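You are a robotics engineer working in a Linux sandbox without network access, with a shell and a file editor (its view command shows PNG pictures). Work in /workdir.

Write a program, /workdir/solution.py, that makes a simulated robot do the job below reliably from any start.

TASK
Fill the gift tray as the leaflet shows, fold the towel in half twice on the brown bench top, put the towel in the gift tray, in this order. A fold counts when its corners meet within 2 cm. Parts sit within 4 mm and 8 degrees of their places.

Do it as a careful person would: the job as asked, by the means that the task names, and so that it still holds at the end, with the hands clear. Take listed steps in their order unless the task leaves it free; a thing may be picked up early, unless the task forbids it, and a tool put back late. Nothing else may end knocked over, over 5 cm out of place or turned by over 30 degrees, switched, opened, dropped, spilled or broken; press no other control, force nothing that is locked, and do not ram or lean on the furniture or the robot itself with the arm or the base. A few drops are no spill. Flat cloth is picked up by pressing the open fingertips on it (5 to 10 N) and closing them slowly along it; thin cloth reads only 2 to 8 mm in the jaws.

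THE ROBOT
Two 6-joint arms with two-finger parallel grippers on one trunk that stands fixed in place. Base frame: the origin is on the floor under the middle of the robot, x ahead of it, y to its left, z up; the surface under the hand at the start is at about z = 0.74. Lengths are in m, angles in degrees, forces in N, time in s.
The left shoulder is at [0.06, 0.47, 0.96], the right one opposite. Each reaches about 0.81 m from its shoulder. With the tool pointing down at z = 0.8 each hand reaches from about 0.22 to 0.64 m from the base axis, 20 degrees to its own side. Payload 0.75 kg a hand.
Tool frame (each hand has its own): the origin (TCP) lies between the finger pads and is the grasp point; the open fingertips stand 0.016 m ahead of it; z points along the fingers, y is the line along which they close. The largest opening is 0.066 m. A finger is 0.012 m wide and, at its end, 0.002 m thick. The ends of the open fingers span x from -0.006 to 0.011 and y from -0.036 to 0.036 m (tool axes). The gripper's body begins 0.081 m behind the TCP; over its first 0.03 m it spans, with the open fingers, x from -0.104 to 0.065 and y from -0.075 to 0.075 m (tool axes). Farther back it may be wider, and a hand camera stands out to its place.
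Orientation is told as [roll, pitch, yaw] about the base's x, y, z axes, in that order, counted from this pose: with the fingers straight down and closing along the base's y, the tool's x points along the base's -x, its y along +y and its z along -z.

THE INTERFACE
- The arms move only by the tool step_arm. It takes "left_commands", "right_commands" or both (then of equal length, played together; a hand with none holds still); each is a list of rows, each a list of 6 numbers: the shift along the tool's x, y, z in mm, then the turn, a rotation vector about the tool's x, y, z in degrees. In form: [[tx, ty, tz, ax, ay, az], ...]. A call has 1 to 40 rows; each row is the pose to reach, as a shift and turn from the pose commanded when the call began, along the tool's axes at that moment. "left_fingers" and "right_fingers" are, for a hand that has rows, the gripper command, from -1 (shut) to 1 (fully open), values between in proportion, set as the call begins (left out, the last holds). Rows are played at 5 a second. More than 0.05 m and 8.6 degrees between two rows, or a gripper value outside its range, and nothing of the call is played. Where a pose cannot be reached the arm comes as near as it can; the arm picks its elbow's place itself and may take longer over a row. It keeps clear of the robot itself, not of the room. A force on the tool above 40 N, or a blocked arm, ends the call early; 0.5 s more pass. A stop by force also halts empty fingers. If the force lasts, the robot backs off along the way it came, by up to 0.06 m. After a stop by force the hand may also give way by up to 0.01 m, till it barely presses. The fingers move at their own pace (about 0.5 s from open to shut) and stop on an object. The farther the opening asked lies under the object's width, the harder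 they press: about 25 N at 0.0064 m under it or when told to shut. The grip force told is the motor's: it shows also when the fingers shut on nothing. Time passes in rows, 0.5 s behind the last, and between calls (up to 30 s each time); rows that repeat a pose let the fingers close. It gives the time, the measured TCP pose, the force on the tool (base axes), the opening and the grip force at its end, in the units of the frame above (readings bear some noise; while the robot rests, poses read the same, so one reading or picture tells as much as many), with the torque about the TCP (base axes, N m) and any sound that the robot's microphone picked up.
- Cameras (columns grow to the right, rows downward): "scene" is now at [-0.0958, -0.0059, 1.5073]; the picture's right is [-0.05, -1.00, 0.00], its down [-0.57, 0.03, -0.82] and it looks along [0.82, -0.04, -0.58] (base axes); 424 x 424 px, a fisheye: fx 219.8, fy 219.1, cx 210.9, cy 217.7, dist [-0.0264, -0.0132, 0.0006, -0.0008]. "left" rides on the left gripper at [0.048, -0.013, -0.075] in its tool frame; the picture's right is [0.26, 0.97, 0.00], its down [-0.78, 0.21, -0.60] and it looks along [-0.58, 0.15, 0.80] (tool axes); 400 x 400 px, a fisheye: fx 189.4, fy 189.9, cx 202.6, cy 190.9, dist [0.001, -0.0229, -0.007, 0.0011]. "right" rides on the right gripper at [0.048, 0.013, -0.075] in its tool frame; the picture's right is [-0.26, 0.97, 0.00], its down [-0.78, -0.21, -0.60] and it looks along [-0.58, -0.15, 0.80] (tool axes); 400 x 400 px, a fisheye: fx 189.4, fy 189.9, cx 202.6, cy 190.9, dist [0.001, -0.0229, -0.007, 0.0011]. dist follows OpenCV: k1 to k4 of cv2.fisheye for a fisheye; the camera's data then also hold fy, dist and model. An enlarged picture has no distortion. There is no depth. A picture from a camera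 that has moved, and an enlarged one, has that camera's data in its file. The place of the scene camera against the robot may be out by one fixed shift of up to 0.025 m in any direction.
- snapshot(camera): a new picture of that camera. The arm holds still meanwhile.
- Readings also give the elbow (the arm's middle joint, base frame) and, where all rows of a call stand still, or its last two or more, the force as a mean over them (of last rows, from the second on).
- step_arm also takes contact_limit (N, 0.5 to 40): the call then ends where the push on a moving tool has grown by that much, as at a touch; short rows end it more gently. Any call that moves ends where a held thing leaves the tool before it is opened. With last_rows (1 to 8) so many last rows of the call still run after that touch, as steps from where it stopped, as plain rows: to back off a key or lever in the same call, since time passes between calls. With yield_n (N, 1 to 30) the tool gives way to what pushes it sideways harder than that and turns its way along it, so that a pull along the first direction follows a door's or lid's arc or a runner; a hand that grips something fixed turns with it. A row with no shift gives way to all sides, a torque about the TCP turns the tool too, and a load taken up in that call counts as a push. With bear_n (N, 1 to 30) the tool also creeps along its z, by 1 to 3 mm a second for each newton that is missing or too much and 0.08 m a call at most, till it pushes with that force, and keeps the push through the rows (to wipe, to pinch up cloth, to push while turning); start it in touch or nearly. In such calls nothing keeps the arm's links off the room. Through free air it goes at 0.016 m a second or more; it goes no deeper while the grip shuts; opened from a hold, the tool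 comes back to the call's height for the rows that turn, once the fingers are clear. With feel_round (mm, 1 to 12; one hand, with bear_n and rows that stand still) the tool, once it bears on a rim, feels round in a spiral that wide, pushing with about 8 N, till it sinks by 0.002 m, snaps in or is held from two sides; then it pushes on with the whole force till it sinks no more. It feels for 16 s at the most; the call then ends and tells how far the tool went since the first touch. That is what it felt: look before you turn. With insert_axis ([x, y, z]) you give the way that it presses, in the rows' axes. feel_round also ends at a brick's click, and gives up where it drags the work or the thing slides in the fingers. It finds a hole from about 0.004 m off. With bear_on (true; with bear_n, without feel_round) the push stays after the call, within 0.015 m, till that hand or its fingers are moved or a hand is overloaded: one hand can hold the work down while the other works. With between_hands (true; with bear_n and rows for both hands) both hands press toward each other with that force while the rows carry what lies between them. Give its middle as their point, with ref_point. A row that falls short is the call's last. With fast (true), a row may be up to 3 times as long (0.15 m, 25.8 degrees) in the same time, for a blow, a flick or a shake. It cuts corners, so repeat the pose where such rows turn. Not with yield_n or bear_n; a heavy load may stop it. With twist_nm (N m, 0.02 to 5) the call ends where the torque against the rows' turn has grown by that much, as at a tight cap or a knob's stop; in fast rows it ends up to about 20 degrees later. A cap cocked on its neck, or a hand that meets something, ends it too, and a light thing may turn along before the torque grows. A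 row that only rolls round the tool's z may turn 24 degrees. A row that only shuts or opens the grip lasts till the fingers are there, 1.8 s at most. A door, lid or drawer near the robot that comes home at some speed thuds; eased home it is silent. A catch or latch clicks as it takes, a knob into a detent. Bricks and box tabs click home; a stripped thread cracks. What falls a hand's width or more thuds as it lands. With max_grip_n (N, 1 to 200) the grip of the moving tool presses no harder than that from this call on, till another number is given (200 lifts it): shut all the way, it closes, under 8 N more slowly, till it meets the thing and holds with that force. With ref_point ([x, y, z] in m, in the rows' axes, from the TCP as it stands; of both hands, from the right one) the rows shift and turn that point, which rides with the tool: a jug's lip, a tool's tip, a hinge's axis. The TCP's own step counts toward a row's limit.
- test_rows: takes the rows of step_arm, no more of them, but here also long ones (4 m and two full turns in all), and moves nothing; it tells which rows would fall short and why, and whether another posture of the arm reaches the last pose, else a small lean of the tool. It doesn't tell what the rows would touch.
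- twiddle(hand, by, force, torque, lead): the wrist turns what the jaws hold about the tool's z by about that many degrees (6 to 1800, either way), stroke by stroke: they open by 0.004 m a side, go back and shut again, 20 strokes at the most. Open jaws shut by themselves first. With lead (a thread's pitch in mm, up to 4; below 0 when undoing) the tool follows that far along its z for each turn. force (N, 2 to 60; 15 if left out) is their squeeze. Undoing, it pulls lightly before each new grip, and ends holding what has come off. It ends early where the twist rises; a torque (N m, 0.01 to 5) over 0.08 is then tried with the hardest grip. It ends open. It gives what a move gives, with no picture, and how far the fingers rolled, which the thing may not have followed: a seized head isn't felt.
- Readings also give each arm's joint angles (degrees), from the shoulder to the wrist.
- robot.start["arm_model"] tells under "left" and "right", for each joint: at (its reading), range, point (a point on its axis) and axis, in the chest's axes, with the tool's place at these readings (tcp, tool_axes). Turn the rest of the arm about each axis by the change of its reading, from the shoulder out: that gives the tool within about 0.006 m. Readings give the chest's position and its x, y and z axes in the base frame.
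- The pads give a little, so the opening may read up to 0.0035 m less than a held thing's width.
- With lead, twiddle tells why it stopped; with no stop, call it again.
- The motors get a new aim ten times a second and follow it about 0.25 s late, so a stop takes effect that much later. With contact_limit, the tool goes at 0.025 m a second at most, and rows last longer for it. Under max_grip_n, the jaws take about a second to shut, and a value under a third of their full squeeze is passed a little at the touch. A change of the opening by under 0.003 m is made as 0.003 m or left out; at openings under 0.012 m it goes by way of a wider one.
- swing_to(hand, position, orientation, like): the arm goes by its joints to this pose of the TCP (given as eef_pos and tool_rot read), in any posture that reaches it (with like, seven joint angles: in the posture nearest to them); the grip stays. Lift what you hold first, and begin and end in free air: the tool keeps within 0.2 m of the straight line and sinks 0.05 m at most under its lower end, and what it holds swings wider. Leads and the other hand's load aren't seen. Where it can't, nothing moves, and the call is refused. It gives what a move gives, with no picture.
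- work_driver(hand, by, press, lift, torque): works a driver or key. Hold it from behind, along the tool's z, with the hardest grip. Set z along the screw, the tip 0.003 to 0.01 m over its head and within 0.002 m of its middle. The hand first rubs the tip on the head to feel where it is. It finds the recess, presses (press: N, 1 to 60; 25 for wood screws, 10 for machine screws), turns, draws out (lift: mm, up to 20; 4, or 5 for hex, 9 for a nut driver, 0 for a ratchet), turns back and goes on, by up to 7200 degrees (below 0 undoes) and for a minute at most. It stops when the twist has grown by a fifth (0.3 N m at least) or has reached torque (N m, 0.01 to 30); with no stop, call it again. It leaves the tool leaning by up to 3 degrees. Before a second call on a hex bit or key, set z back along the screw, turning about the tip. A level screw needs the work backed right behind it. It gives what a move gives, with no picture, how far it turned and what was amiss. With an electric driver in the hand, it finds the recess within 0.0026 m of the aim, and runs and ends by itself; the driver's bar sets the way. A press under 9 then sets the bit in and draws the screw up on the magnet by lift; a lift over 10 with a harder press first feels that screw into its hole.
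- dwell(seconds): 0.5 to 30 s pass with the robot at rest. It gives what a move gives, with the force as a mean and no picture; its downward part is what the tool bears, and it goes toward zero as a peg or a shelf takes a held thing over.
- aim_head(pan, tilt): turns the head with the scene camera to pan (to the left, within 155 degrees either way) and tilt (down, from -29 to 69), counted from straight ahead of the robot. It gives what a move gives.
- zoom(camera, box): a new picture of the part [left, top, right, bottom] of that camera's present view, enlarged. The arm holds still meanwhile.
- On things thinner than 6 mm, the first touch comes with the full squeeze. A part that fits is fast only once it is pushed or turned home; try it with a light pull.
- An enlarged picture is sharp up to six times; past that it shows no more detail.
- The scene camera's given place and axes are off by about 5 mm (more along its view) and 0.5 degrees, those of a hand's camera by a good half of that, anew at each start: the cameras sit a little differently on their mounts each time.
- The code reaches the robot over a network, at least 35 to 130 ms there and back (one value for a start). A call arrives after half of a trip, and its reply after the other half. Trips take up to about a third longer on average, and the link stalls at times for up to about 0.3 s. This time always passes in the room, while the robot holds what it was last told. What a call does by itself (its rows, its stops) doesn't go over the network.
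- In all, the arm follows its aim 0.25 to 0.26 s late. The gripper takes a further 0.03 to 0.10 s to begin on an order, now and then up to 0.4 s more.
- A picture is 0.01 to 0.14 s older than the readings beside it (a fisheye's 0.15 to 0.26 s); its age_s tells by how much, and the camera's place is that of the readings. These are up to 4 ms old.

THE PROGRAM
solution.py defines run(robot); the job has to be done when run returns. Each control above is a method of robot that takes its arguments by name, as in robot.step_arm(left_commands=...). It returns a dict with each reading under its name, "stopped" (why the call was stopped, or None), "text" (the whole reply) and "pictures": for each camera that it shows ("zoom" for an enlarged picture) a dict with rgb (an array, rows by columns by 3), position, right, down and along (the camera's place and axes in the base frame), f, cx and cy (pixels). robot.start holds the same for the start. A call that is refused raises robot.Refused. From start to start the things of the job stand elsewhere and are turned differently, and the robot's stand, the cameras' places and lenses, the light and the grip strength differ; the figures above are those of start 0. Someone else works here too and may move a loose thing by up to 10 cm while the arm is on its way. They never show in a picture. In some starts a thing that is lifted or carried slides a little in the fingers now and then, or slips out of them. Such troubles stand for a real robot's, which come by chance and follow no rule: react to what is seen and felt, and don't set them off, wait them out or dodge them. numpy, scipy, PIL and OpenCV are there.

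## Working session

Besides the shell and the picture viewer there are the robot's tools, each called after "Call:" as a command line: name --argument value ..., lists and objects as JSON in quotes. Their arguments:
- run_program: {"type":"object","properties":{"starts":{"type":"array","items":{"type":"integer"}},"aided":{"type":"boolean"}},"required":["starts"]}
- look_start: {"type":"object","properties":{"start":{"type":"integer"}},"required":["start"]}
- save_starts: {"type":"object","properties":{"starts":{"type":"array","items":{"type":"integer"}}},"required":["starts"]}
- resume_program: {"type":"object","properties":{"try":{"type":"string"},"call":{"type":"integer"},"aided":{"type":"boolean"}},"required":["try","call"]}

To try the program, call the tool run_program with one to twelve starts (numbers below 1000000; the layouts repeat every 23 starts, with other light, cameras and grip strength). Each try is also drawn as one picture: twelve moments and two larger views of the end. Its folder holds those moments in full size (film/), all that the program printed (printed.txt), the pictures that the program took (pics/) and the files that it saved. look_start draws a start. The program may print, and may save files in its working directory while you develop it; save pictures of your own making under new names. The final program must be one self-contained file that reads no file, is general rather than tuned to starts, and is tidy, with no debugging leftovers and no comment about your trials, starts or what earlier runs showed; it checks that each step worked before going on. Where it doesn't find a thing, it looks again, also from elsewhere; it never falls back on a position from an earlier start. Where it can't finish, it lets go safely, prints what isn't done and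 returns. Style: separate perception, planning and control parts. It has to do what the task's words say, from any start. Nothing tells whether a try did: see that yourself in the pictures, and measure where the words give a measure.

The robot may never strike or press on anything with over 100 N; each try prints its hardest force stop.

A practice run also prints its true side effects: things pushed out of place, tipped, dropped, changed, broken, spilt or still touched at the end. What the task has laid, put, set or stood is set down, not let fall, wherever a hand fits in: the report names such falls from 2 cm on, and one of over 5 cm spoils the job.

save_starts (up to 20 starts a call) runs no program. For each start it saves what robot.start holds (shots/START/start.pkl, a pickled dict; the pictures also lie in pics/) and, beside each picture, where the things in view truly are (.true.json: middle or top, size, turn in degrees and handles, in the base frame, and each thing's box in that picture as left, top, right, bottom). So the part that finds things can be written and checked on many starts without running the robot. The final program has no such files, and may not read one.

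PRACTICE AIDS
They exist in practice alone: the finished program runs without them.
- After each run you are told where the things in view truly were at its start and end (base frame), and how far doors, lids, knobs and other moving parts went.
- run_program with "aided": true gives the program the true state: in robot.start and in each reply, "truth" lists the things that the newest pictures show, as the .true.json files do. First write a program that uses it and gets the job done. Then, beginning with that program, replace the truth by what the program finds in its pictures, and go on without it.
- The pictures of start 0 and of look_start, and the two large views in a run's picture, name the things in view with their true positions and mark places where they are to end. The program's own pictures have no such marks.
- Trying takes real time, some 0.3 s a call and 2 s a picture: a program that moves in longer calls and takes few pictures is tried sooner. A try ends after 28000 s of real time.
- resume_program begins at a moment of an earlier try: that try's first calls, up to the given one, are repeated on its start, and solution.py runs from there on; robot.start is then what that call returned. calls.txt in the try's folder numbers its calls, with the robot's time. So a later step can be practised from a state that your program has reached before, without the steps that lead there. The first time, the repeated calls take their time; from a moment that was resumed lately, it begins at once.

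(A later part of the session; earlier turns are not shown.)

```bash
cd /workdir && wc -l src/*.py && cat src/55_cloth_plans.py
```

```text
    15 src/00_head.py
   127 src/10_geometry.py
   401 src/20_models.py
   364 src/30_perception.py
    72 src/35_calibration.py
   210 src/37_cloth.py
   319 src/50_planning.py
   365 src/55_cloth_plans.py
   191 src/60_control.py
   130 src/62_cloth_hands.py
   182 src/65_looking.py
   297 src/70_filling.py
   261 src/75_folding.py
    17 src/90_run.py
     4 src/98_resume.py
   150 src/99_dev.py
  3105 total


# ======================================================================================
# Planning: holding and carrying cloth
# ======================================================================================

FINGERTIPS = np.array([[0.010, 0.0, 0.016], [-0.004, 0.0, 0.018]])


@dataclass
class Hold:
    """Where the fingertips are, and the bearing of the ridge of cloth between them.

    The inner finger is on the ridge's left, and is the higher one if the fingers `slant`.
    To get within reach the tool may lean on top of that; if `strict`, only along the ridge.
    With `flip` the hand is turned half round.
    """
    point: np.ndarray
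    ridge: float
    slant: float = 0.0
    strict: bool = False
    flip: bool = False

    @property
    def inward(self):
        return heading(self.ridge + np.pi / 2)

    def moved(self, shift):
        return dataclasses.replace(self, point=self.point + shift)

    def opened(self, width):
        """The hold once the jaws have opened by `width` while the inner finger stayed put."""
        return self.moved(-width / 2 * self.inward)


@dataclass
class Pinch:
    """A way to take a corner with one finger inside it and one outside.

    Each stage gives how far inside the corner the outer finger is, the opening, and how much
    higher the inner finger stands. The hand comes down at the first stage, after a `run_up` under
    layers that overhang. In the others the outer finger rolls a stack up against the inner one,
    which pins it. Jaws that shut to less than `least` do not have all the layers.
    """
    stages: tuple
    thickness: float = 0.0
    least: float = 0.0012
    run_up: float = 0.0
    flip: bool = False

    @property
    def opening(self):
        return self.stages[0][1]

    def hold(self, corner, inward, stage=0):
        depth, opening, rise = self.stages[stage]
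        slant = np.arcsin(rise / opening)
        return Hold(corner + (depth + opening / 2 * np.cos(slant)) * heading(inward) + rise / 2 * UP,
                    inward - np.pi / 2, slant, True, self.flip)

    def cost(self, room, hand, corner, inward):
        """The mean cost of the first and the last stage."""
        return holds_cost(room, *({hand: self.hold(corner, inward, stage)} for stage in (0, -1))) / 2


ONE_LAYER = Pinch(((-0.012, 0.046, 0.0032),))
CREASE = Pinch(((-0.014, 0.054, 0.0038),), thickness=0.006, flip=True)
TWO_LAYERS = Pinch(((-0.006, 0.066, 0.007), (0.010, 0.050, 0.005), (0.026, 0.034, 0.005),
                    (0.042, 0.018, 0.005)), thickness=0.006, least=0.0041, flip=True)
FOUR_LAYERS = Pinch(((0.0, 0.066, 0.027), (0.0, 0.066, 0.0135), (0.016, 0.050, 0.0105),
                     (0.030, 0.036, 0.0105), (0.045, 0.022, 0.0105)), least=0.0077, run_up=0.018)
RELEASE_OPENINGS = (0.018, 0.033)


def tips_of(tool):
    """The point under the middle of the fingertips, level with their lowest end."""
    tips = apply(tool, FINGERTIPS)
    return np.r_[tips[:, :2].mean(0), tips[:, 2].min()]


def on_tips(point, axes):
    return frame(point - tips_of(frame(axes=axes)), axes)


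def body_gap(room, hand, joints):
    """The gap of an arm that holds cloth; the robot wants extra room over its own stand."""
    tool = room.calibration.tool(hand, joints)
    x, _, z = apply(tool, HAND_BODY).T
    return min(room.arm_gap(hand, joints, HAND_BODY), np.maximum(x - 0.185, z - 0.83).min(),
               room.thing_gap(apply(tool, FINGER_ENDS), [TRAY]))


def plan_hold(room, hand, hold):
    """The least strained tool pose for a hold, and its cost, which is inf if there is none."""
    radial = bearing(hold.point - CHAINS[hand].shoulder)
    height = hold.point[2] - BENCH_Z
    ridge = hold.ridge + np.pi * hold.flip - radial
    slanting = rotation(hold.slant * heading(hold.ridge))
    best = None, np.inf
    for swerve in [ridge] if hold.strict else np.radians([0, 30, -30, 60, -60, 90]):
        extra = 0.0 if hold.strict else 0.05 * swerve ** 2
        if best[1] < extra + 0.25:
            break
        options = []
        for lean in np.radians(np.arange(-45, 47 + 35 * ramp(height, 0.04, 0.11), 3.0)):
            pose = on_tips(hold.point, slanting @ tool_axes(radial + swerve, lean, ridge - swerve))
            joints = room.calibration.joints(hand, pose)
            reach = CHAINS[hand].margin(joints)
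            if reach > 0.03:
                options.append((extra + 0.2 * lean ** 2 + 4 * max(0.0, 0.35 - reach) ** 2
                                + 30 * max(0.0, 0.1 - reach), pose, joints))
        for cost, pose, joints in sorted(options, key=lambda option: option[0]):
            if cost < best[1]:
                gap = body_gap(room, hand, joints)
                cost += 60 * max(0.0, 0.022 - gap) if gap > 0.005 else np.inf
                best = min(best, (pose, cost), key=lambda option: option[1])
    return best


def released(key):
    return {hand: hold.opened(RELEASE_OPENINGS[-1]) for hand, hold in key.items()}


def holds_cost(room, *keys):
    """The summed cost of keys, each with a hold for one hand or both; inf if a wrist must unwind."""
    total, rolls = 0.0, {}
    for hand, hold in itertools.chain(*(key.items() for key in keys)):
        pose, cost = plan_hold(room, hand, hold)
        if pose is None:
            return np.inf
        roll = room.calibration.joints(hand, pose)[5]
        if abs(roll - rolls.get(hand, roll)) > np.pi:
            return np.inf
        total, rolls[hand] = total + cost, roll
    return total


def plan_sweep(room, tools, keys, step):
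    """For each hand, rows of joint angles from its tool pose through its holds, or None.

    The hands pass their holds at the same moments. Between two holds a tool goes straight,
    unless that is out of reach; then the arm goes by its joints.
    """
    ways = {hand: [tools[hand], *(plan_hold(room, hand, key[hand])[0] for key in keys)]
            for hand in keys[0]}
    if any(pose is None for way in ways.values() for pose in way):
        return None
    moves = np.array([[difference(b, a) for a, b in itertools.pairwise(way)] for way in ways.values()])
    marks = np.r_[0.0, np.cumsum((np.linalg.norm(moves[..., :3], axis=2) + 1e-6
                                  + 0.15 * np.linalg.norm(moves[..., 3:], axis=2)).max(0))]
    stations = np.interp(eased(int(marks[-1] / step) + 2) * marks[-1], marks, np.arange(len(marks)))
    paths = {hand: [] for hand in ways}
    for (hand, way), index in itertools.product(ways.items(), range(len(keys))):
        shares = stations[(stations > index) & (stations <= index + 1)] - index
        change = difference(way[index + 1], way[index])
        start, end = (room.calibration.joints(hand, pose) for pose in way[index:index + 2])
        rows = [room.calibration.joints(hand, nudged(way[index], share * change)) for share in shares]
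        if (min(map(CHAINS[hand].margin, [end, *rows])) < 0.02
                or np.abs(np.diff([start, *rows, end], axis=0)).max() > 0.5):
            rows = [start + share * (end - start) for share in shares]
        paths[hand] += rows
    return paths


# ======================================================================================
# Planning: the two folds and the way into the tray
# ======================================================================================

HEM_SPREAD = 0.110

# The first fold, as (ahead, height) of the hands from where the lower short edge is laid:
# the towel hangs, that edge is dragged till it trails, half of the towel is laid down, and
# the other half is brought back over it.
HANGING = (-0.09, 0.505)
LAYING = ((-0.07, 0.465), (0.0, 0.458), (0.07, 0.45), (0.16, 0.345), (0.26, 0.229))
LIFTING = ((0.16, 0.345), (0.06, 0.46))
LAYING_LEAD = frame([-0.005, -0.028, 0.0], about_z(0.07))
RETURNING = ((0.17, 0.195), (0.10, 0.12), (0.05, 0.06), (0.025, 0.02))

# Each hand lands this far ahead and to the left of that. The second fold pushes the inner
# layer out at both its ends alike if the first lays that layer a little to the right.
LANDING = {"left": (0.008, -0.022), "right": (-0.003, 0.002)}

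# The second fold, as (aside, height, turn, slant) from the square's right side.
RAISING = ((0.185, 0.05, -35, 0), (0.16, 0.08, -18, 10), (0.125, 0.095, 0, 25))
LOWERING = ((0.087, 0.082, 15, 35), (0.056, 0.055, 30, 35), (0.035, 0.026, 40, 30))
SIDE_INSET, SIDE_SPAN = 0.028, 0.19

# The stroke that smooths the top layer toward its corner, as (ahead of the corner, height).
STROKE = ((0.098, 0.07), (0.098, 0.04), (0.088, 0.018), (0.0, 0.018), (-0.012, 0.04), (-0.012, 0.09))

# For each hand, the square's corners that it takes and lands on, and the bearings into them.
TAKEN = {"right": (0, -np.pi / 4), "left": (3, -3 * np.pi / 4)}
MET = {"right": (1, np.pi / 4), "left": (2, 3 * np.pi / 4)}
SIDE_PINCHES = {"right": TWO_LAYERS, "left": CREASE}

# The packet is scooped up across its loose corners and trails from there, askew of its long
# sides. It is pulled in over the tray's end wall, as (short of the goal, height, slant).
LOWEST_CORNER, GRIP_INSET = np.array([[0.002, 0.008, 0.0], [0.052, 0.049, 0.0]])
SCOOPING, TRAILING = np.radians([39.0, 14.0])
CARRYING_HEIGHT = 0.39
LEAVING = ((0.005, 0.05, 25), (0.03, 0.14, 25), (0.05, 0.28, 15), (0.03, CARRYING_HEIGHT, 0))
BAY_HALF = np.array([0.088, 0.156])
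ENTERING = ((0.30, CARRYING_HEIGHT, -20), (0.30, 0.26, -35), (0.29, 0.225, -35), (0.25, 0.21, -35),
            (0.19, 0.185, -30), (0.12, 0.135, -20), (0.06, 0.085, -10), (-0.005, 0.05, 0),
            (0.0, 0.015, 5))


def hem_holds(site, ahead, height):
    """Both hands at the corners of a short edge, `ahead` of a site along its x."""
    return {hand: Hold(apply(site, [ahead, SIDE[hand] * HEM_SPREAD, height]),
                       yaw_of(site) - np.pi / 2 - SIDE[hand] * np.pi / 4) for hand in HANDS}


def landing_holds(hem, ahead, height):
    """Each hand `ahead` of its corner of a short edge that lies on the bench."""
    return {hand: dataclasses.replace(hold, point=corner + about_z(hem.facing) @ [
        ahead + LANDING[hand][0], LANDING[hand][1], height])
            for (hand, hold), corner in zip(hem_holds(hem.site, ahead, height).items(), (hem.start, hem.end))}


def side_holds(square, span, aside, height, turn, slant):
    """Both hands, `span` apart, on the square's left side, which is `aside` of its right side."""
    side = square.right_side
    yaw, turn = yaw_of(side), np.radians(turn)
    return {"right": Hold(apply(side, [SIDE_INSET, aside - 0.002, height]), yaw - turn, np.radians(slant)),
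            "left": Hold(apply(side, [SIDE_INSET + span, aside, height]), yaw + turn)}


def stroke_holds(square):
    side = square.right_side
    return [{"right": Hold(apply(side, [ahead, 0.028, height]), yaw_of(side) - np.radians(65))}
            for ahead, height in STROKE]


def turning_holds(start, goal, share):
    """Both hands on the square's diagonal, when it has gone a share of the way between two poses."""
    change = difference(goal, start)
    pose = nudged(start, share * change)
    reach = 0.075 + 0.002 * share
    return {hand: Hold(apply(pose, [SIDE[hand] * reach, SIDE[hand] * reach, 0.0]),
                       bearing(start[:3, 3] - CHAINS[hand].shoulder) + (share - 0.5) * change[5])
            for hand in HANDS}


def trailing_hold(point, tail, short, height, slant):
    """The hold on a packet that trails toward the bearing `tail`, `short` of a point."""
    return {"right": Hold(point + short * heading(tail) + height * UP,
                          tail - TRAILING + SCOOPING - np.pi / 2, np.radians(slant))}


def scoop_line(corner, yaw):
    """Where and toward which bearing the fingers take a packet's near right corner."""
    return corner + about_z(yaw) @ LOWEST_CORNER, yaw + SCOOPING


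def square_at(pose):
    return Sheet(apply(pose, np.array([[-1, 1, 0], [-1, -1, 0], [1, -1, 0], [1, 1, 0]]) * [*SQUARE, 0] / 2))


def crowding(room, square):
    """The cost of a square's nearness to the things on the bench and to its edge."""
    rim = np.vstack([between(a, b, 9) for a, b in zip(square.corners, np.roll(square.corners, 1, axis=0))])
    return 60 * (max(0.0, 0.03 - room.thing_gap(rim + 0.01 * UP))
                 + max(0.0, room.bench_edge + 0.022 - rim[:, 0].min()))


def site_cost(room, site):
    """The cost of finishing the first fold once the towel's lower edge lies at this site."""
    return (crowding(room, square_at(site @ frame([SQUARE[0] / 2, 0.0, 0.0])))
            + holds_cost(room, hem_holds(site, *RETURNING[0]), hem_holds(site, *RETURNING[-1]),
                         released(hem_holds(site, *RETURNING[-1]))))


def plan_site(room):
    """Where the towel's lower edge is best laid, given that it may land a little off."""
    def cost(site):
        return (holds_cost(room, hem_holds(site, LAYING[-1][0] - 0.03, LAYING[-1][1]))
                + sum(site_cost(room, shifted(site, [error, error, 0.0])) for error in (0.01, -0.01)) / 2)

    near = max(0.30, room.bench_edge + 0.035)
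    return min((frame([near + np.sin(turn) * TOWEL_WIDTH / 2, y, BENCH_Z], about_z(turn))
                for turn in np.radians([20, 12]) for y in (0.06, 0.04, 0.08)), key=cost)


def square_cost(room, square, limit=np.inf):
    """The cost of folding a square where it lies and of taking the packet up; inf from `limit` on."""
    def parts():
        yield crowding(room, square)
        for hand, (index, inward) in TAKEN.items():
            yield 2 * SIDE_PINCHES[hand].cost(room, hand, square.corners[index], square.yaw + inward)
        landing = side_holds(square, SIDE_SPAN, *LOWERING[-1])
        yield holds_cost(room, landing, released(landing)) / 2
        yield FOUR_LAYERS.cost(room, "right", *scoop_line(square.corners[1], square.yaw))

    total = 0.0
    for part in parts():
        total += part
        if total >= limit:
            return np.inf
    return total


def plan_square(room):
    """The pose in which the square is best folded again, or None."""
    best, least = None, np.inf
    for yaw, y, x in itertools.product(np.radians([58, 50, 66, 42]), (0.04, 0.06, 0.02, 0.08, 0.1), (0.0, 0.02)):
        pose = (frame([x + max(0.275, room.bench_edge + 0.025), y, BENCH_Z], about_z(yaw))
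                @ frame([SQUARE[0] / 2, -SQUARE[1] / 2, 0.0]))
        cost = square_cost(room, square_at(pose), least)
        if cost < least:
            best, least = pose, cost
    return best


def plan_drag(room, hem):
    """The hold to which the left hand drags a hem's start, and where its end will lie; or None.

    The flat end of the towel swings round, so that its long edge points away from the rest.
    """
    anchor, best, least = hem.start + 0.25 * heading(hem.facing), None, np.inf
    for x, y, turn in itertools.product((0.235, 0.265, 0.295), np.arange(-0.08, 0.11, 0.03), (0.0, 0.5)):
        point = np.array([x, y, BENCH_Z])
        way = bearing(point - anchor) + np.pi / 2
        drag = Hold(point + 0.02 * UP, way - np.pi / 4 - turn)
        pose, cost = plan_hold(room, "left", drag)
        cost += 0.3 * np.linalg.norm(point - hem.start) + 0.1 * turn
        if cost < least:
            crowded = room.beside("left", room.calibration.joints("left", pose))
            cost += holds_cost(crowded, *({"right": ONE_LAYER.hold(
                point + 0.23 * heading(way + error) + height * UP, way + error + 0.75 * np.pi)}
                for error, height in ((-0.1, 0.0), (0.1, 0.0), (0.0, 0.1))))
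        if cost < least:
            best, least = (drag, Hem(point, point + 0.23 * heading(way))), cost
    return best


@dataclass
class Entry:
    """A way into the tray: the grip ends at `goal`, and the packet trails toward `tail`."""
    goal: np.ndarray
    tail: float

    @property
    def keys(self):
        return [trailing_hold(self.goal, self.tail, *key) for key in ENTERING]


def bay_excess(room, points):
    """How far the farthest of the points lies outside the tray's empty bay."""
    return float((np.abs(apply(inverse(room.poses[TRAY]), points) - TRAY.BAY)[:, :2] - BAY_HALF).max())


def plan_entry(room):
    """The best way to take the packet into the tray, or None."""
    best, least = None, np.inf
    for end in (-1, 1):
        bay = levelled(room.poses[TRAY] @ frame(TRAY.BAY, about_z(end * np.pi / 2)))
        entry = Entry(apply(bay, GRIP_INSET - [0.122, 0.073, 0.0]), yaw_of(bay) + TRAILING)
        hanging = entry.goal + ENTERING[0][0] * heading(entry.tail) + np.vstack(
            [0.05 * circle(8) + height * UP for height in (0.07, 0.15, 0.22)])
        cost = 100 * max(0.0, 0.02 - room.gap(hanging, [TRAY, *PARTS])) + holds_cost(room, *entry.keys)
        if cost < least:
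            best, least = entry, cost
    return best
```

```bash
cd /workdir && cat src/62_cloth_hands.py src/75_folding.py src/90_run.py
```

```text
class ClothHands:
    """Pinches cloth up, carries it and lets it go."""

    def __init__(self, place):
        self.place, self.room, self.arms = place, place.room, place.arms
        self.level, self.shut = dict.fromkeys(HANDS, 0.0), set()

    def tips(self, hand):
        return tips_of(self.arms.tool(hand))

    def holds(self, hand, pinch=ONE_LAYER):
        return hand in self.shut and self.arms.opening(hand) > pinch.least

    def pose(self, hand, hold):
        pose = plan_hold(self.place.room_for(hand), hand, hold)[0]
        if pose is None:
            raise Setback(f"the {hand} hand does not reach the towel")
        return pose

    def hover(self, hand, hold, opening, height):
        """Brings the open hand over a hold, leaning further if that is too high for it."""
        pose = shifted(self.pose(hand, hold), height * UP)
        if self.room.reach(hand, pose) < 0.05 or body_gap(
                self.place.room_for(hand), hand, self.room.calibration.joints(hand, pose)) < 0.02:
            pose = self.pose(hand, hold.moved(height * UP))
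        self.place.travel(hand, pose, opening)

    def ease_off(self, hand, height, opening):
        """Lifts a hand that has pressed. Pressing leaves its command in doubt, which a swing mends."""
        self.glide({hand: shifted(self.arms.tool(hand), height * UP)}, 0.008, {hand: opening})
        self.arms.swing(hand, self.arms.tool(hand))

    def press(self, hand, hold, pinch):
        """Presses the open fingertips on the cloth and the bench, and notes at what level that is."""
        pose = self.pose(hand, hold)
        aim = shifted(pose, 0.002 * unit((CHAINS[hand].shoulder - hold.point) * [1.0, 1.0, 0.0]))
        outside = -pinch.run_up * hold.inward
        self.arms.sink(hand, shifted(aim, outside), (0.04 + pinch.thickness,))
        for attempt in range(3):
            self.arms.sink(hand, shifted(aim, outside), (0.022 + pinch.thickness, 0.007 + pinch.thickness / 2))
            if pinch.run_up:
                self.arms.sink(hand, aim, (0.002,))
            self.arms.press(hand, pinch.opening, 6.5)
            drift = (self.arms.tool(hand) - pose)[:3, 3] @ hold.inward
            note("  pressed", hand, 1000 * drift, 1000 * (self.tips(hand) - hold.point), "tilt", np.degrees(np.arccos(-pose[2, 2])), "reach", np.degrees(self.room.reach(hand, pose)))
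            if abs(drift) < 0.006 or attempt == 2:
                break
            self.ease_off(hand, 0.03, pinch.opening)
            aim = shifted(aim, -0.8 * drift * hold.inward)
        self.level[hand] = float(np.clip((self.arms.tool(hand) - pose)[2, 3], -0.005, 0.001))

    def scoop(self, hand, holds, pinch):
        """Slides the pressing fingers from the first of a pinch's stages through the others."""
        axes = self.arms.tool(hand)[:3, :3]
        poses = [on_tips(hold.point, rotation((hold.slant - holds[0].slant) * heading(hold.ridge)) @ axes)
                 for hold in holds]
        for (before, pose), (_, opening, _), hold in zip(itertools.pairwise(poses), pinch.stages[1:], holds[1:]):
            with contextlib.suppress(Slip):
                self.arms.press(hand, opening, 4.5, self.arms.tool(hand) @ inverse(before) @ pose)
            note("  slid", hand, (1000 * (self.tips(hand) - hold.point) @ about_z(hold.ridge)).round(), self.arms.readings[f"{hand}_force"])

    def take(self, hand, pinch, corner, inward):
        """Pinches up a corner and returns the hold on it; unless all its layers came, it lets go."""
        holds = [pinch.hold(corner, inward, stage) for stage in range(len(pinch.stages))]
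        self.press(hand, holds[0], pinch)
        self.scoop(hand, holds, pinch)
        self.shut.add(hand)
        self.arms.press(hand, 0.0, 6.5, max_grip_n=40)
        note("  pinched", hand, self.arms.opening(hand))
        self.ease_off(hand, 0.014, 0.0)
        taken = dataclasses.replace(holds[0], point=self.tips(hand), slant=0.0)
        if not self.holds(hand, pinch):
            self.let_go({hand: taken})
            raise Setback(f"the {hand} hand did not get hold of the towel")
        return taken

    def lift(self, taken, keys, pinch):
        """Carries what was taken through the keys, and back if the right hand loses a layer."""
        self.carry(keys, 0.012)
        if not self.holds("right", pinch):
            self.sweep([*keys[-2::-1], taken], 0.012)
            self.let_go(taken)
            raise Setback("a layer of the towel slipped from the fingers")

    def sweep(self, keys, step=0.015):
        """Takes the hands through their holds."""
        room = self.place.room_for(*keys[0]) if len(keys[0]) == 1 else self.room
        paths = plan_sweep(room, {hand: self.arms.tool(hand) for hand in keys[0]}, keys, step)
        if paths is None:
            raise Setback("the hands cannot take the towel that way")
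        self.arms.follow(paths)
        note("  at", [(round(np.degrees(min(map(CHAINS[h].margin, paths[h])))), self.arms.opening(h), (1000 * (self.tips(h) - [0, 0, BENCH_Z])).round().astype(int).tolist()) for h in paths])

    def carry(self, keys, step=0.015):
        self.sweep(keys, step)
        if not all(map(self.holds, keys[0])):
            raise Setback("the towel slipped from the fingers")

    def glide(self, poses, step, openings=None):
        """Takes the hands straight to tool poses, or as near as they reach."""
        self.arms.follow({hand: [CHAINS[hand].limited(self.room.calibration.joints(hand, each))
                                 for each in pose_line(self.arms.tool(hand), pose, step)]
                          for hand, pose in poses.items()}, openings)

    def let_go(self, key):
        """Opens the hands by steps, their inner fingers staying put, so that the corners fall outward."""
        shut = {hand: self.arms.opening(hand) for hand in key}
        for opening in RELEASE_OPENINGS:
            opened = {hand: hold.opened(opening - shut[hand]) for hand, hold in key.items()}
            self.glide({hand: self.pose(hand, hold) for hand, hold in opened.items()}, 0.004,
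                       dict.fromkeys(key, opening))
            self.shut -= set(key)
        self.sweep([{hand: hold.moved(lift * UP) for hand, hold in opened.items()}
                    for lift in (0.025, 0.09)], 0.012)

    def stroke(self, keys):
        """Draws the nearly shut fingers of one hand through their holds."""
        self.arms.grip(dict.fromkeys(keys[0], 0.012))
        self.sweep(keys[:3], 0.008)
        self.sweep(keys[3:], 0.007)

    def put_down(self, hands):
        """Lowers the hands straight to the bench."""
        key = {}
        for hand in hands:
            point, across = self.tips(hand), self.arms.tool(hand)[:3, 1]
            key[hand] = Hold(np.r_[point[:2], BENCH_Z + 0.03], bearing(across) - np.pi / 2)
        self.sweep([key])


# ======================================================================================
# The job: folding the towel and laying it in the tray
# ======================================================================================

def found(corner):
    if corner is None:
        raise Setback("the towel's corner is not where it should be")
    return corner


class Folding:
    """Folds the towel in half twice and lays it in the tray."""

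    def __init__(self, place):
        self.place, self.room, self.arms, self.eyes = place, place.room, place.arms, place.eyes
        self.hands = ClothHands(place)
        self.folds, self.turns, self.yaw, self.delivered = 0, 0, 0.0, False

    def outline(self, around=None, height=0.004):
        """The towel's outline in a close view of these points, or of wherever it is."""
        if around is None:
            around = Outline(self.eyes.glance("scene")).points
        bounds = box_corners(np.min(around, axis=0) - [0.05, 0.05, 0.0],
                             np.max(around, axis=0) + [0.05, 0.05, 0.02])
        outline = Outline(self.eyes.close_up("scene", bounds), height)
        check_towel()
        return outline

    def hem_at(self, site):
        """The short edge that lies about at a site, or None."""
        around = apply(site, box_corners([-0.04, -0.17, 0.0], [0.15, 0.17, 0.0]))
        hems = [hem for hem in self.outline(around).hems()
                if np.linalg.norm(hem.middle - site[:3, 3]) < 0.12
                and abs(wrap(hem.facing - yaw_of(site))) < 0.6]
        note("hem", [(h.start[:2] * 1000, h.end[:2] * 1000, round(h.length, 3), round(np.degrees(h.facing))) for h in hems])
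        return hems[0] if hems else None

    def outline_near(self, camera, point, height=0.004):
        view = (self.eyes.close_up(camera, point + 0.1 * circle(4)) if camera == "scene"
                else self.eyes.glance(camera))
        check_towel()
        return Outline(view, height, point)

    def corner_near(self, camera, point, inward, doubt):
        """The corner of one layer that a camera sees within `doubt` of a point, or None."""
        corners = self.outline_near(camera, point).corners()
        note("corner", camera, point[:2] * 1000, round(np.degrees(inward)), [(c.point[:2] * 1000, round(np.degrees(c.inward)), round(np.degrees(c.skew))) for c in corners])
        return min((corner for corner in corners if np.linalg.norm(corner.point - point) < doubt
                    and abs(wrap(corner.inward - inward)) < 0.8),
                   key=lambda corner: np.linalg.norm(corner.point - point), default=None)

    def stack_near(self, camera, point, inward, height):
        """The place of a corner of several layers that a camera sees near a point, or None."""
        outline = self.outline_near(camera, point, height)
        corner = outline.stacked_corner(point, inward, 0.028)
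        corner = outline.stacked_corner(point, inward, 0.045) if corner is None else corner
        note("corner stack", camera, point[:2] * 1000, corner if corner is None else corner[:2] * 1000)
        return corner

    def approach(self, hand, point, inward, height=0.07, doubt=0.03):
        """Brings a hand over the corner of one layer that lies about at a point. Returns that corner."""
        self.hands.hover(hand, ONE_LAYER.hold(point, inward), ONE_LAYER.opening, height)
        return found(self.corner_near(hand, point, inward, doubt))

    def nip(self, hand, point, inward):
        """Takes the corner of one layer that lies about at a point."""
        self.hands.take(hand, ONE_LAYER, self.approach(hand, point, inward).point, inward)

    def nip_square(self, hand, square):
        """Takes the hand's corner of the square's left side. Returns the hold on it."""
        pinch, (index, inward) = SIDE_PINCHES[hand], TAKEN[hand]
        point, inward = square.corners[index], square.yaw + inward
        self.hands.hover(hand, pinch.hold(point, inward), pinch.opening, 0.07)
        return self.hands.take(hand, pinch, found(self.stack_near(hand, point, inward, 0.008)), inward)

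    def take_hem(self, outline):
        """Takes a short edge by both its corners."""
        hems = outline.hems(whole=False)
        note("hems", [(h.start[:2] * 1000, h.end[:2] * 1000, round(h.length, 3), round(np.degrees(h.facing))) for h in hems])
        if not hems:
            raise Setback("no short edge of the towel lies open")
        plan = plan_drag(self.room, hems[0])
        if plan is None:
            raise Setback("the hands cannot take the towel's short edge between them")
        drag, dragged = plan
        self.nip("left", hems[0].start, hems[0].facing - np.pi / 4)
        self.hands.carry([{"left": drag}], 0.012)
        for attempt in itertools.count():
            try:
                corner = self.approach("right", dragged.end, dragged.facing + np.pi / 4, 0.13, 0.1)
                return self.nip("right", corner.point, corner.inward)
            except Setback:
                if attempt or self.hands.holds("right"):
                    raise
                self.place.back_off("right")

    def hang(self, site):
        """Lifts the towel by its short edge till it hangs free over the site."""
        start = levelled(Hem(*map(self.hands.tips, HANDS)).site)
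        change = difference(site, start)
        keys = [hem_holds(nudged(start, share * change + [0, aside, 0, 0, 0, 0]), 0.0, height)
                for share, aside, height in ((0.0, 0.03, 0.12), (0.25, 0.05, 0.25), (0.6, 0.04, 0.38))]
        self.hands.carry([*keys, hem_holds(site, *HANGING)], 0.018)

    def sight_hem(self, hem):
        """The short edge on the bench as the hands' cameras see it, or None if it is tucked under."""
        ends = {"left": hem.start, "right": hem.end}
        for hand, end in ends.items():
            corner = self.corner_near(hand, end, hem.facing - SIDE[hand] * np.pi / 4, 0.025)
            ends[hand] = end if corner is None else corner.point
        return Hem(*ends.values())

    def lay_half(self, site):
        """Lays the lower half of the towel on the bench. Returns its short edge."""
        aim = site @ LAYING_LEAD
        self.hang(aim)
        for attempt in range(3):
            self.hands.carry([hem_holds(aim, *key) for key in LAYING])
            landed = self.hem_at(site)
            cost = np.inf if landed is None else site_cost(self.room, landed.site)
            note("site", site[:2, 3] * 1000, np.degrees(yaw_of(site)), "cost", cost, site_cost(self.room, site))
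            if cost < site_cost(self.room, site) + 1.5 * 2 ** attempt:
                return landed
            before = aim
            if landed is not None:
                aim = nudged(aim, 0.8 * difference(site, landed.site))
            self.hands.carry([*(hem_holds(before, *key) for key in LIFTING), hem_holds(aim, *HANGING)])
        raise Setback("the towel's lower edge does not come to lie where it can be folded")

    def fold_once(self, outline):
        """Lays half of the towel down and brings the other short edge onto its short edge."""
        site = plan_site(self.room)
        self.take_hem(outline)
        hem = self.lay_half(site)
        self.hands.carry([landing_holds(hem, *key) for key in RETURNING[:2]])
        hem = self.sight_hem(hem)
        self.hands.carry([landing_holds(hem, *key) for key in RETURNING[2:]], 0.012)
        stat(self, "land1", hem.facing)
        self.hands.let_go(landing_holds(hem, *RETURNING[-1]))
        self.folds, self.yaw = 1, hem.facing

    def turn(self, square, goal):
        """Slides the square to a pose under the fingertips of both hands, pressing harder each time."""
        def holds(share, lift):
            return {hand: hold.moved((self.hands.level[hand] + lift) * UP) for hand, hold
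                    in turning_holds(square.pose, goal, share).items()}

        height = max(0.0, 0.007 - 0.003 * self.turns)
        for hand, hold in holds(0.0, height).items():
            self.hands.hover(hand, hold, 0.012, 0.05)
            self.arms.sink(hand, self.hands.pose(hand, hold), (0.025, 0.01, 0.0))
        self.hands.sweep([holds(share, height) for share in (0.25, 0.5, 0.75, 1.0)], 0.008)
        self.turns, self.yaw = self.turns + 1, yaw_of(goal)
        self.hands.sweep([holds(1.0, lift) for lift in (0.03, 0.07)], 0.012)

    def sight_side(self, square):
        """Moves the square's right corners to where the hands' cameras see them; tells if both do."""
        seen = {index: self.stack_near(hand, square.corners[index], square.yaw + inward, 0.007)
                for hand, (index, inward) in MET.items()}
        for index, point in seen.items():
            square.corners[index] = square.corners[index] if point is None else point
        return seen[1] is not None

    def fold_again(self, square):
        """Brings the square's left side over to its right side."""
        taken = {hand: self.nip_square(hand, square) for hand in ("right", "left")}
        stat(self, "nipped", square.yaw)
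        span = np.linalg.norm(self.hands.tips("left") - self.hands.tips("right")) + 0.002
        square = square.moved_to(square.pose @ frame([-0.005, 0.012, 0.0]))
        self.hands.lift(taken, [side_holds(square, span, *key) for key in RAISING], TWO_LAYERS)
        square = square.moved_to(square.pose @ frame([0.018, -0.008, 0.0]))
        if not self.sight_side(square):
            square = square.moved_to(square.pose @ frame([0.0, -0.025, 0.0]))
            self.hands.carry([side_holds(square, span, *RAISING[-1])], 0.012)
            self.sight_side(square)
        stat(self, "raised", square.yaw)
        self.hands.carry([side_holds(square, span, *key) for key in LOWERING], 0.012)
        stat(self, "land2", square.yaw)
        landing = side_holds(square, span, *LOWERING[-1])
        self.hands.let_go({"right": landing["right"]})
        self.folds, self.yaw = 2, square.yaw
        stat(self, "free", square.yaw)
        self.hands.stroke(stroke_holds(square))
        self.hands.let_go({"left": landing["left"]})

    def deliver(self, packet):
        """Takes the packet by its loose corners and pulls it into the tray over an end wall."""
        self.eyes.find_tray()
        entry = plan_entry(self.room)
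        if entry is None:
            raise Setback("the right hand cannot take the towel into the tray")
        note("entry", entry.goal[:2] * 1000, np.degrees(entry.tail))
        self.hands.hover("right", FOUR_LAYERS.hold(*scoop_line(packet.corners[1], packet.yaw)), FULL_OPENING, 0.08)
        corner = found(self.stack_near("right", packet.corners[1], packet.yaw + np.pi / 4, 0.009))
        hold = self.hands.take("right", FOUR_LAYERS, *scoop_line(corner, packet.yaw))
        stat(self, "scooped", packet.yaw)
        leaving = [trailing_hold(np.r_[hold.point[:2], BENCH_Z], packet.yaw + TRAILING, *key) for key in LEAVING]
        self.hands.lift({"right": hold}, leaving[:2], FOUR_LAYERS)
        stat(self, "lifted", packet.yaw)
        self.hands.carry(leaving[2:])
        self.arms.follow({"right": joint_line("right", self.arms.joints("right"), self.room.calibration.joints(
            "right", self.hands.pose("right", entry.keys[0]["right"])), 0.015)})
        self.hands.carry(entry.keys[1:2])
        stat(self, "carried", entry.tail - TRAILING)
        self.hands.carry(entry.keys[2:], 0.014)
        stat(self, "land3", entry.tail - TRAILING)
        self.hands.let_go(entry.keys[-1])
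        self.yaw = entry.tail - TRAILING

    def run(self):
        persist(self.work, self.recover, 6)

    def work(self):
        """Looks at the towel and takes the step that its shape calls for, till it lies in the tray."""
        for _ in range(10):
            self.place.park(*HANDS)
            outline = self.outline(height=0.004 + 0.005 * self.folds)
            sheet = outline.sheet(self.yaw)
            note("SHAPE", self.folds, round(outline.area, 4), sheet and (sheet.corners[:, :2].ravel() * 1000, sheet.sides * 1000, round(np.degrees(sheet.yaw))))
            if self.folds == 2 and bay_excess(self.room, outline.points) < 0.03:
                stat(self, "end", self.yaw)
                note("bay", bay_excess(self.room, outline.points))
                self.delivered = True
                return
            if self.folds == 2 and sheet and sheet.fits(PACKET):
                stat(self, "packet", sheet.yaw)
                self.deliver(sheet)
            elif self.folds and sheet and sheet.fits(SQUARE):
                stat(self, "square", sheet.yaw)
                self.folds, goal = 1, plan_square(self.room)
                if goal is None:
                    raise Defeat("the bench has no room for the second fold")
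                note("cost", square_cost(self.room, sheet), square_cost(self.room, square_at(goal)), 1000 * difference(sheet.pose, goal))
                if square_cost(self.room, sheet) < square_cost(self.room, square_at(goal)) + 0.8:
                    self.fold_again(sheet)
                else:
                    self.turn(sheet, goal)
            else:
                if self.folds:
                    stat(self, "odd", self.yaw)
                    raise Defeat("odd shape")
                self.folds = 0
                self.fold_once(outline)
        raise Defeat("the towel does not come to lie as it should")

    def recover(self):
        """Lowers what the hands hold to the bench and lets it go."""
        holding = [hand for hand in HANDS if self.hands.holds(hand)]
        if holding:
            with contextlib.suppress(Setback):
                self.hands.put_down(holding)
        if self.hands.shut:
            self.arms.grip(dict.fromkeys(self.hands.shut, 0.04))
            self.hands.shut.clear()
        self.place.back_off(*HANDS)

    def undone(self):
        steps = ["fold the towel in half", "fold the towel in half again"][self.folds:]
        return steps if self.delivered else [*steps, "put the towel in the gift tray"]


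def run(robot):
    place = Workplace(robot)
    filling, folding = Filling(place), Folding(place)
    try:
        persist(place.survey, lambda: place.back_off(*HANDS), 2)
        check_all(place)
        filling.run()
        folding.run()
    except Defeat as defeat:
        print(f"Giving up: {defeat}.")
        for step in (filling.put_down, folding.recover, lambda: place.park(*HANDS)):
            with contextlib.suppress(Setback):
                step()
    undone = filling.undone() + folding.undone()
    print(f"Not done: {'; '.join(undone)}." if undone else "The gift tray is filled, with the folded towel in it.")
```

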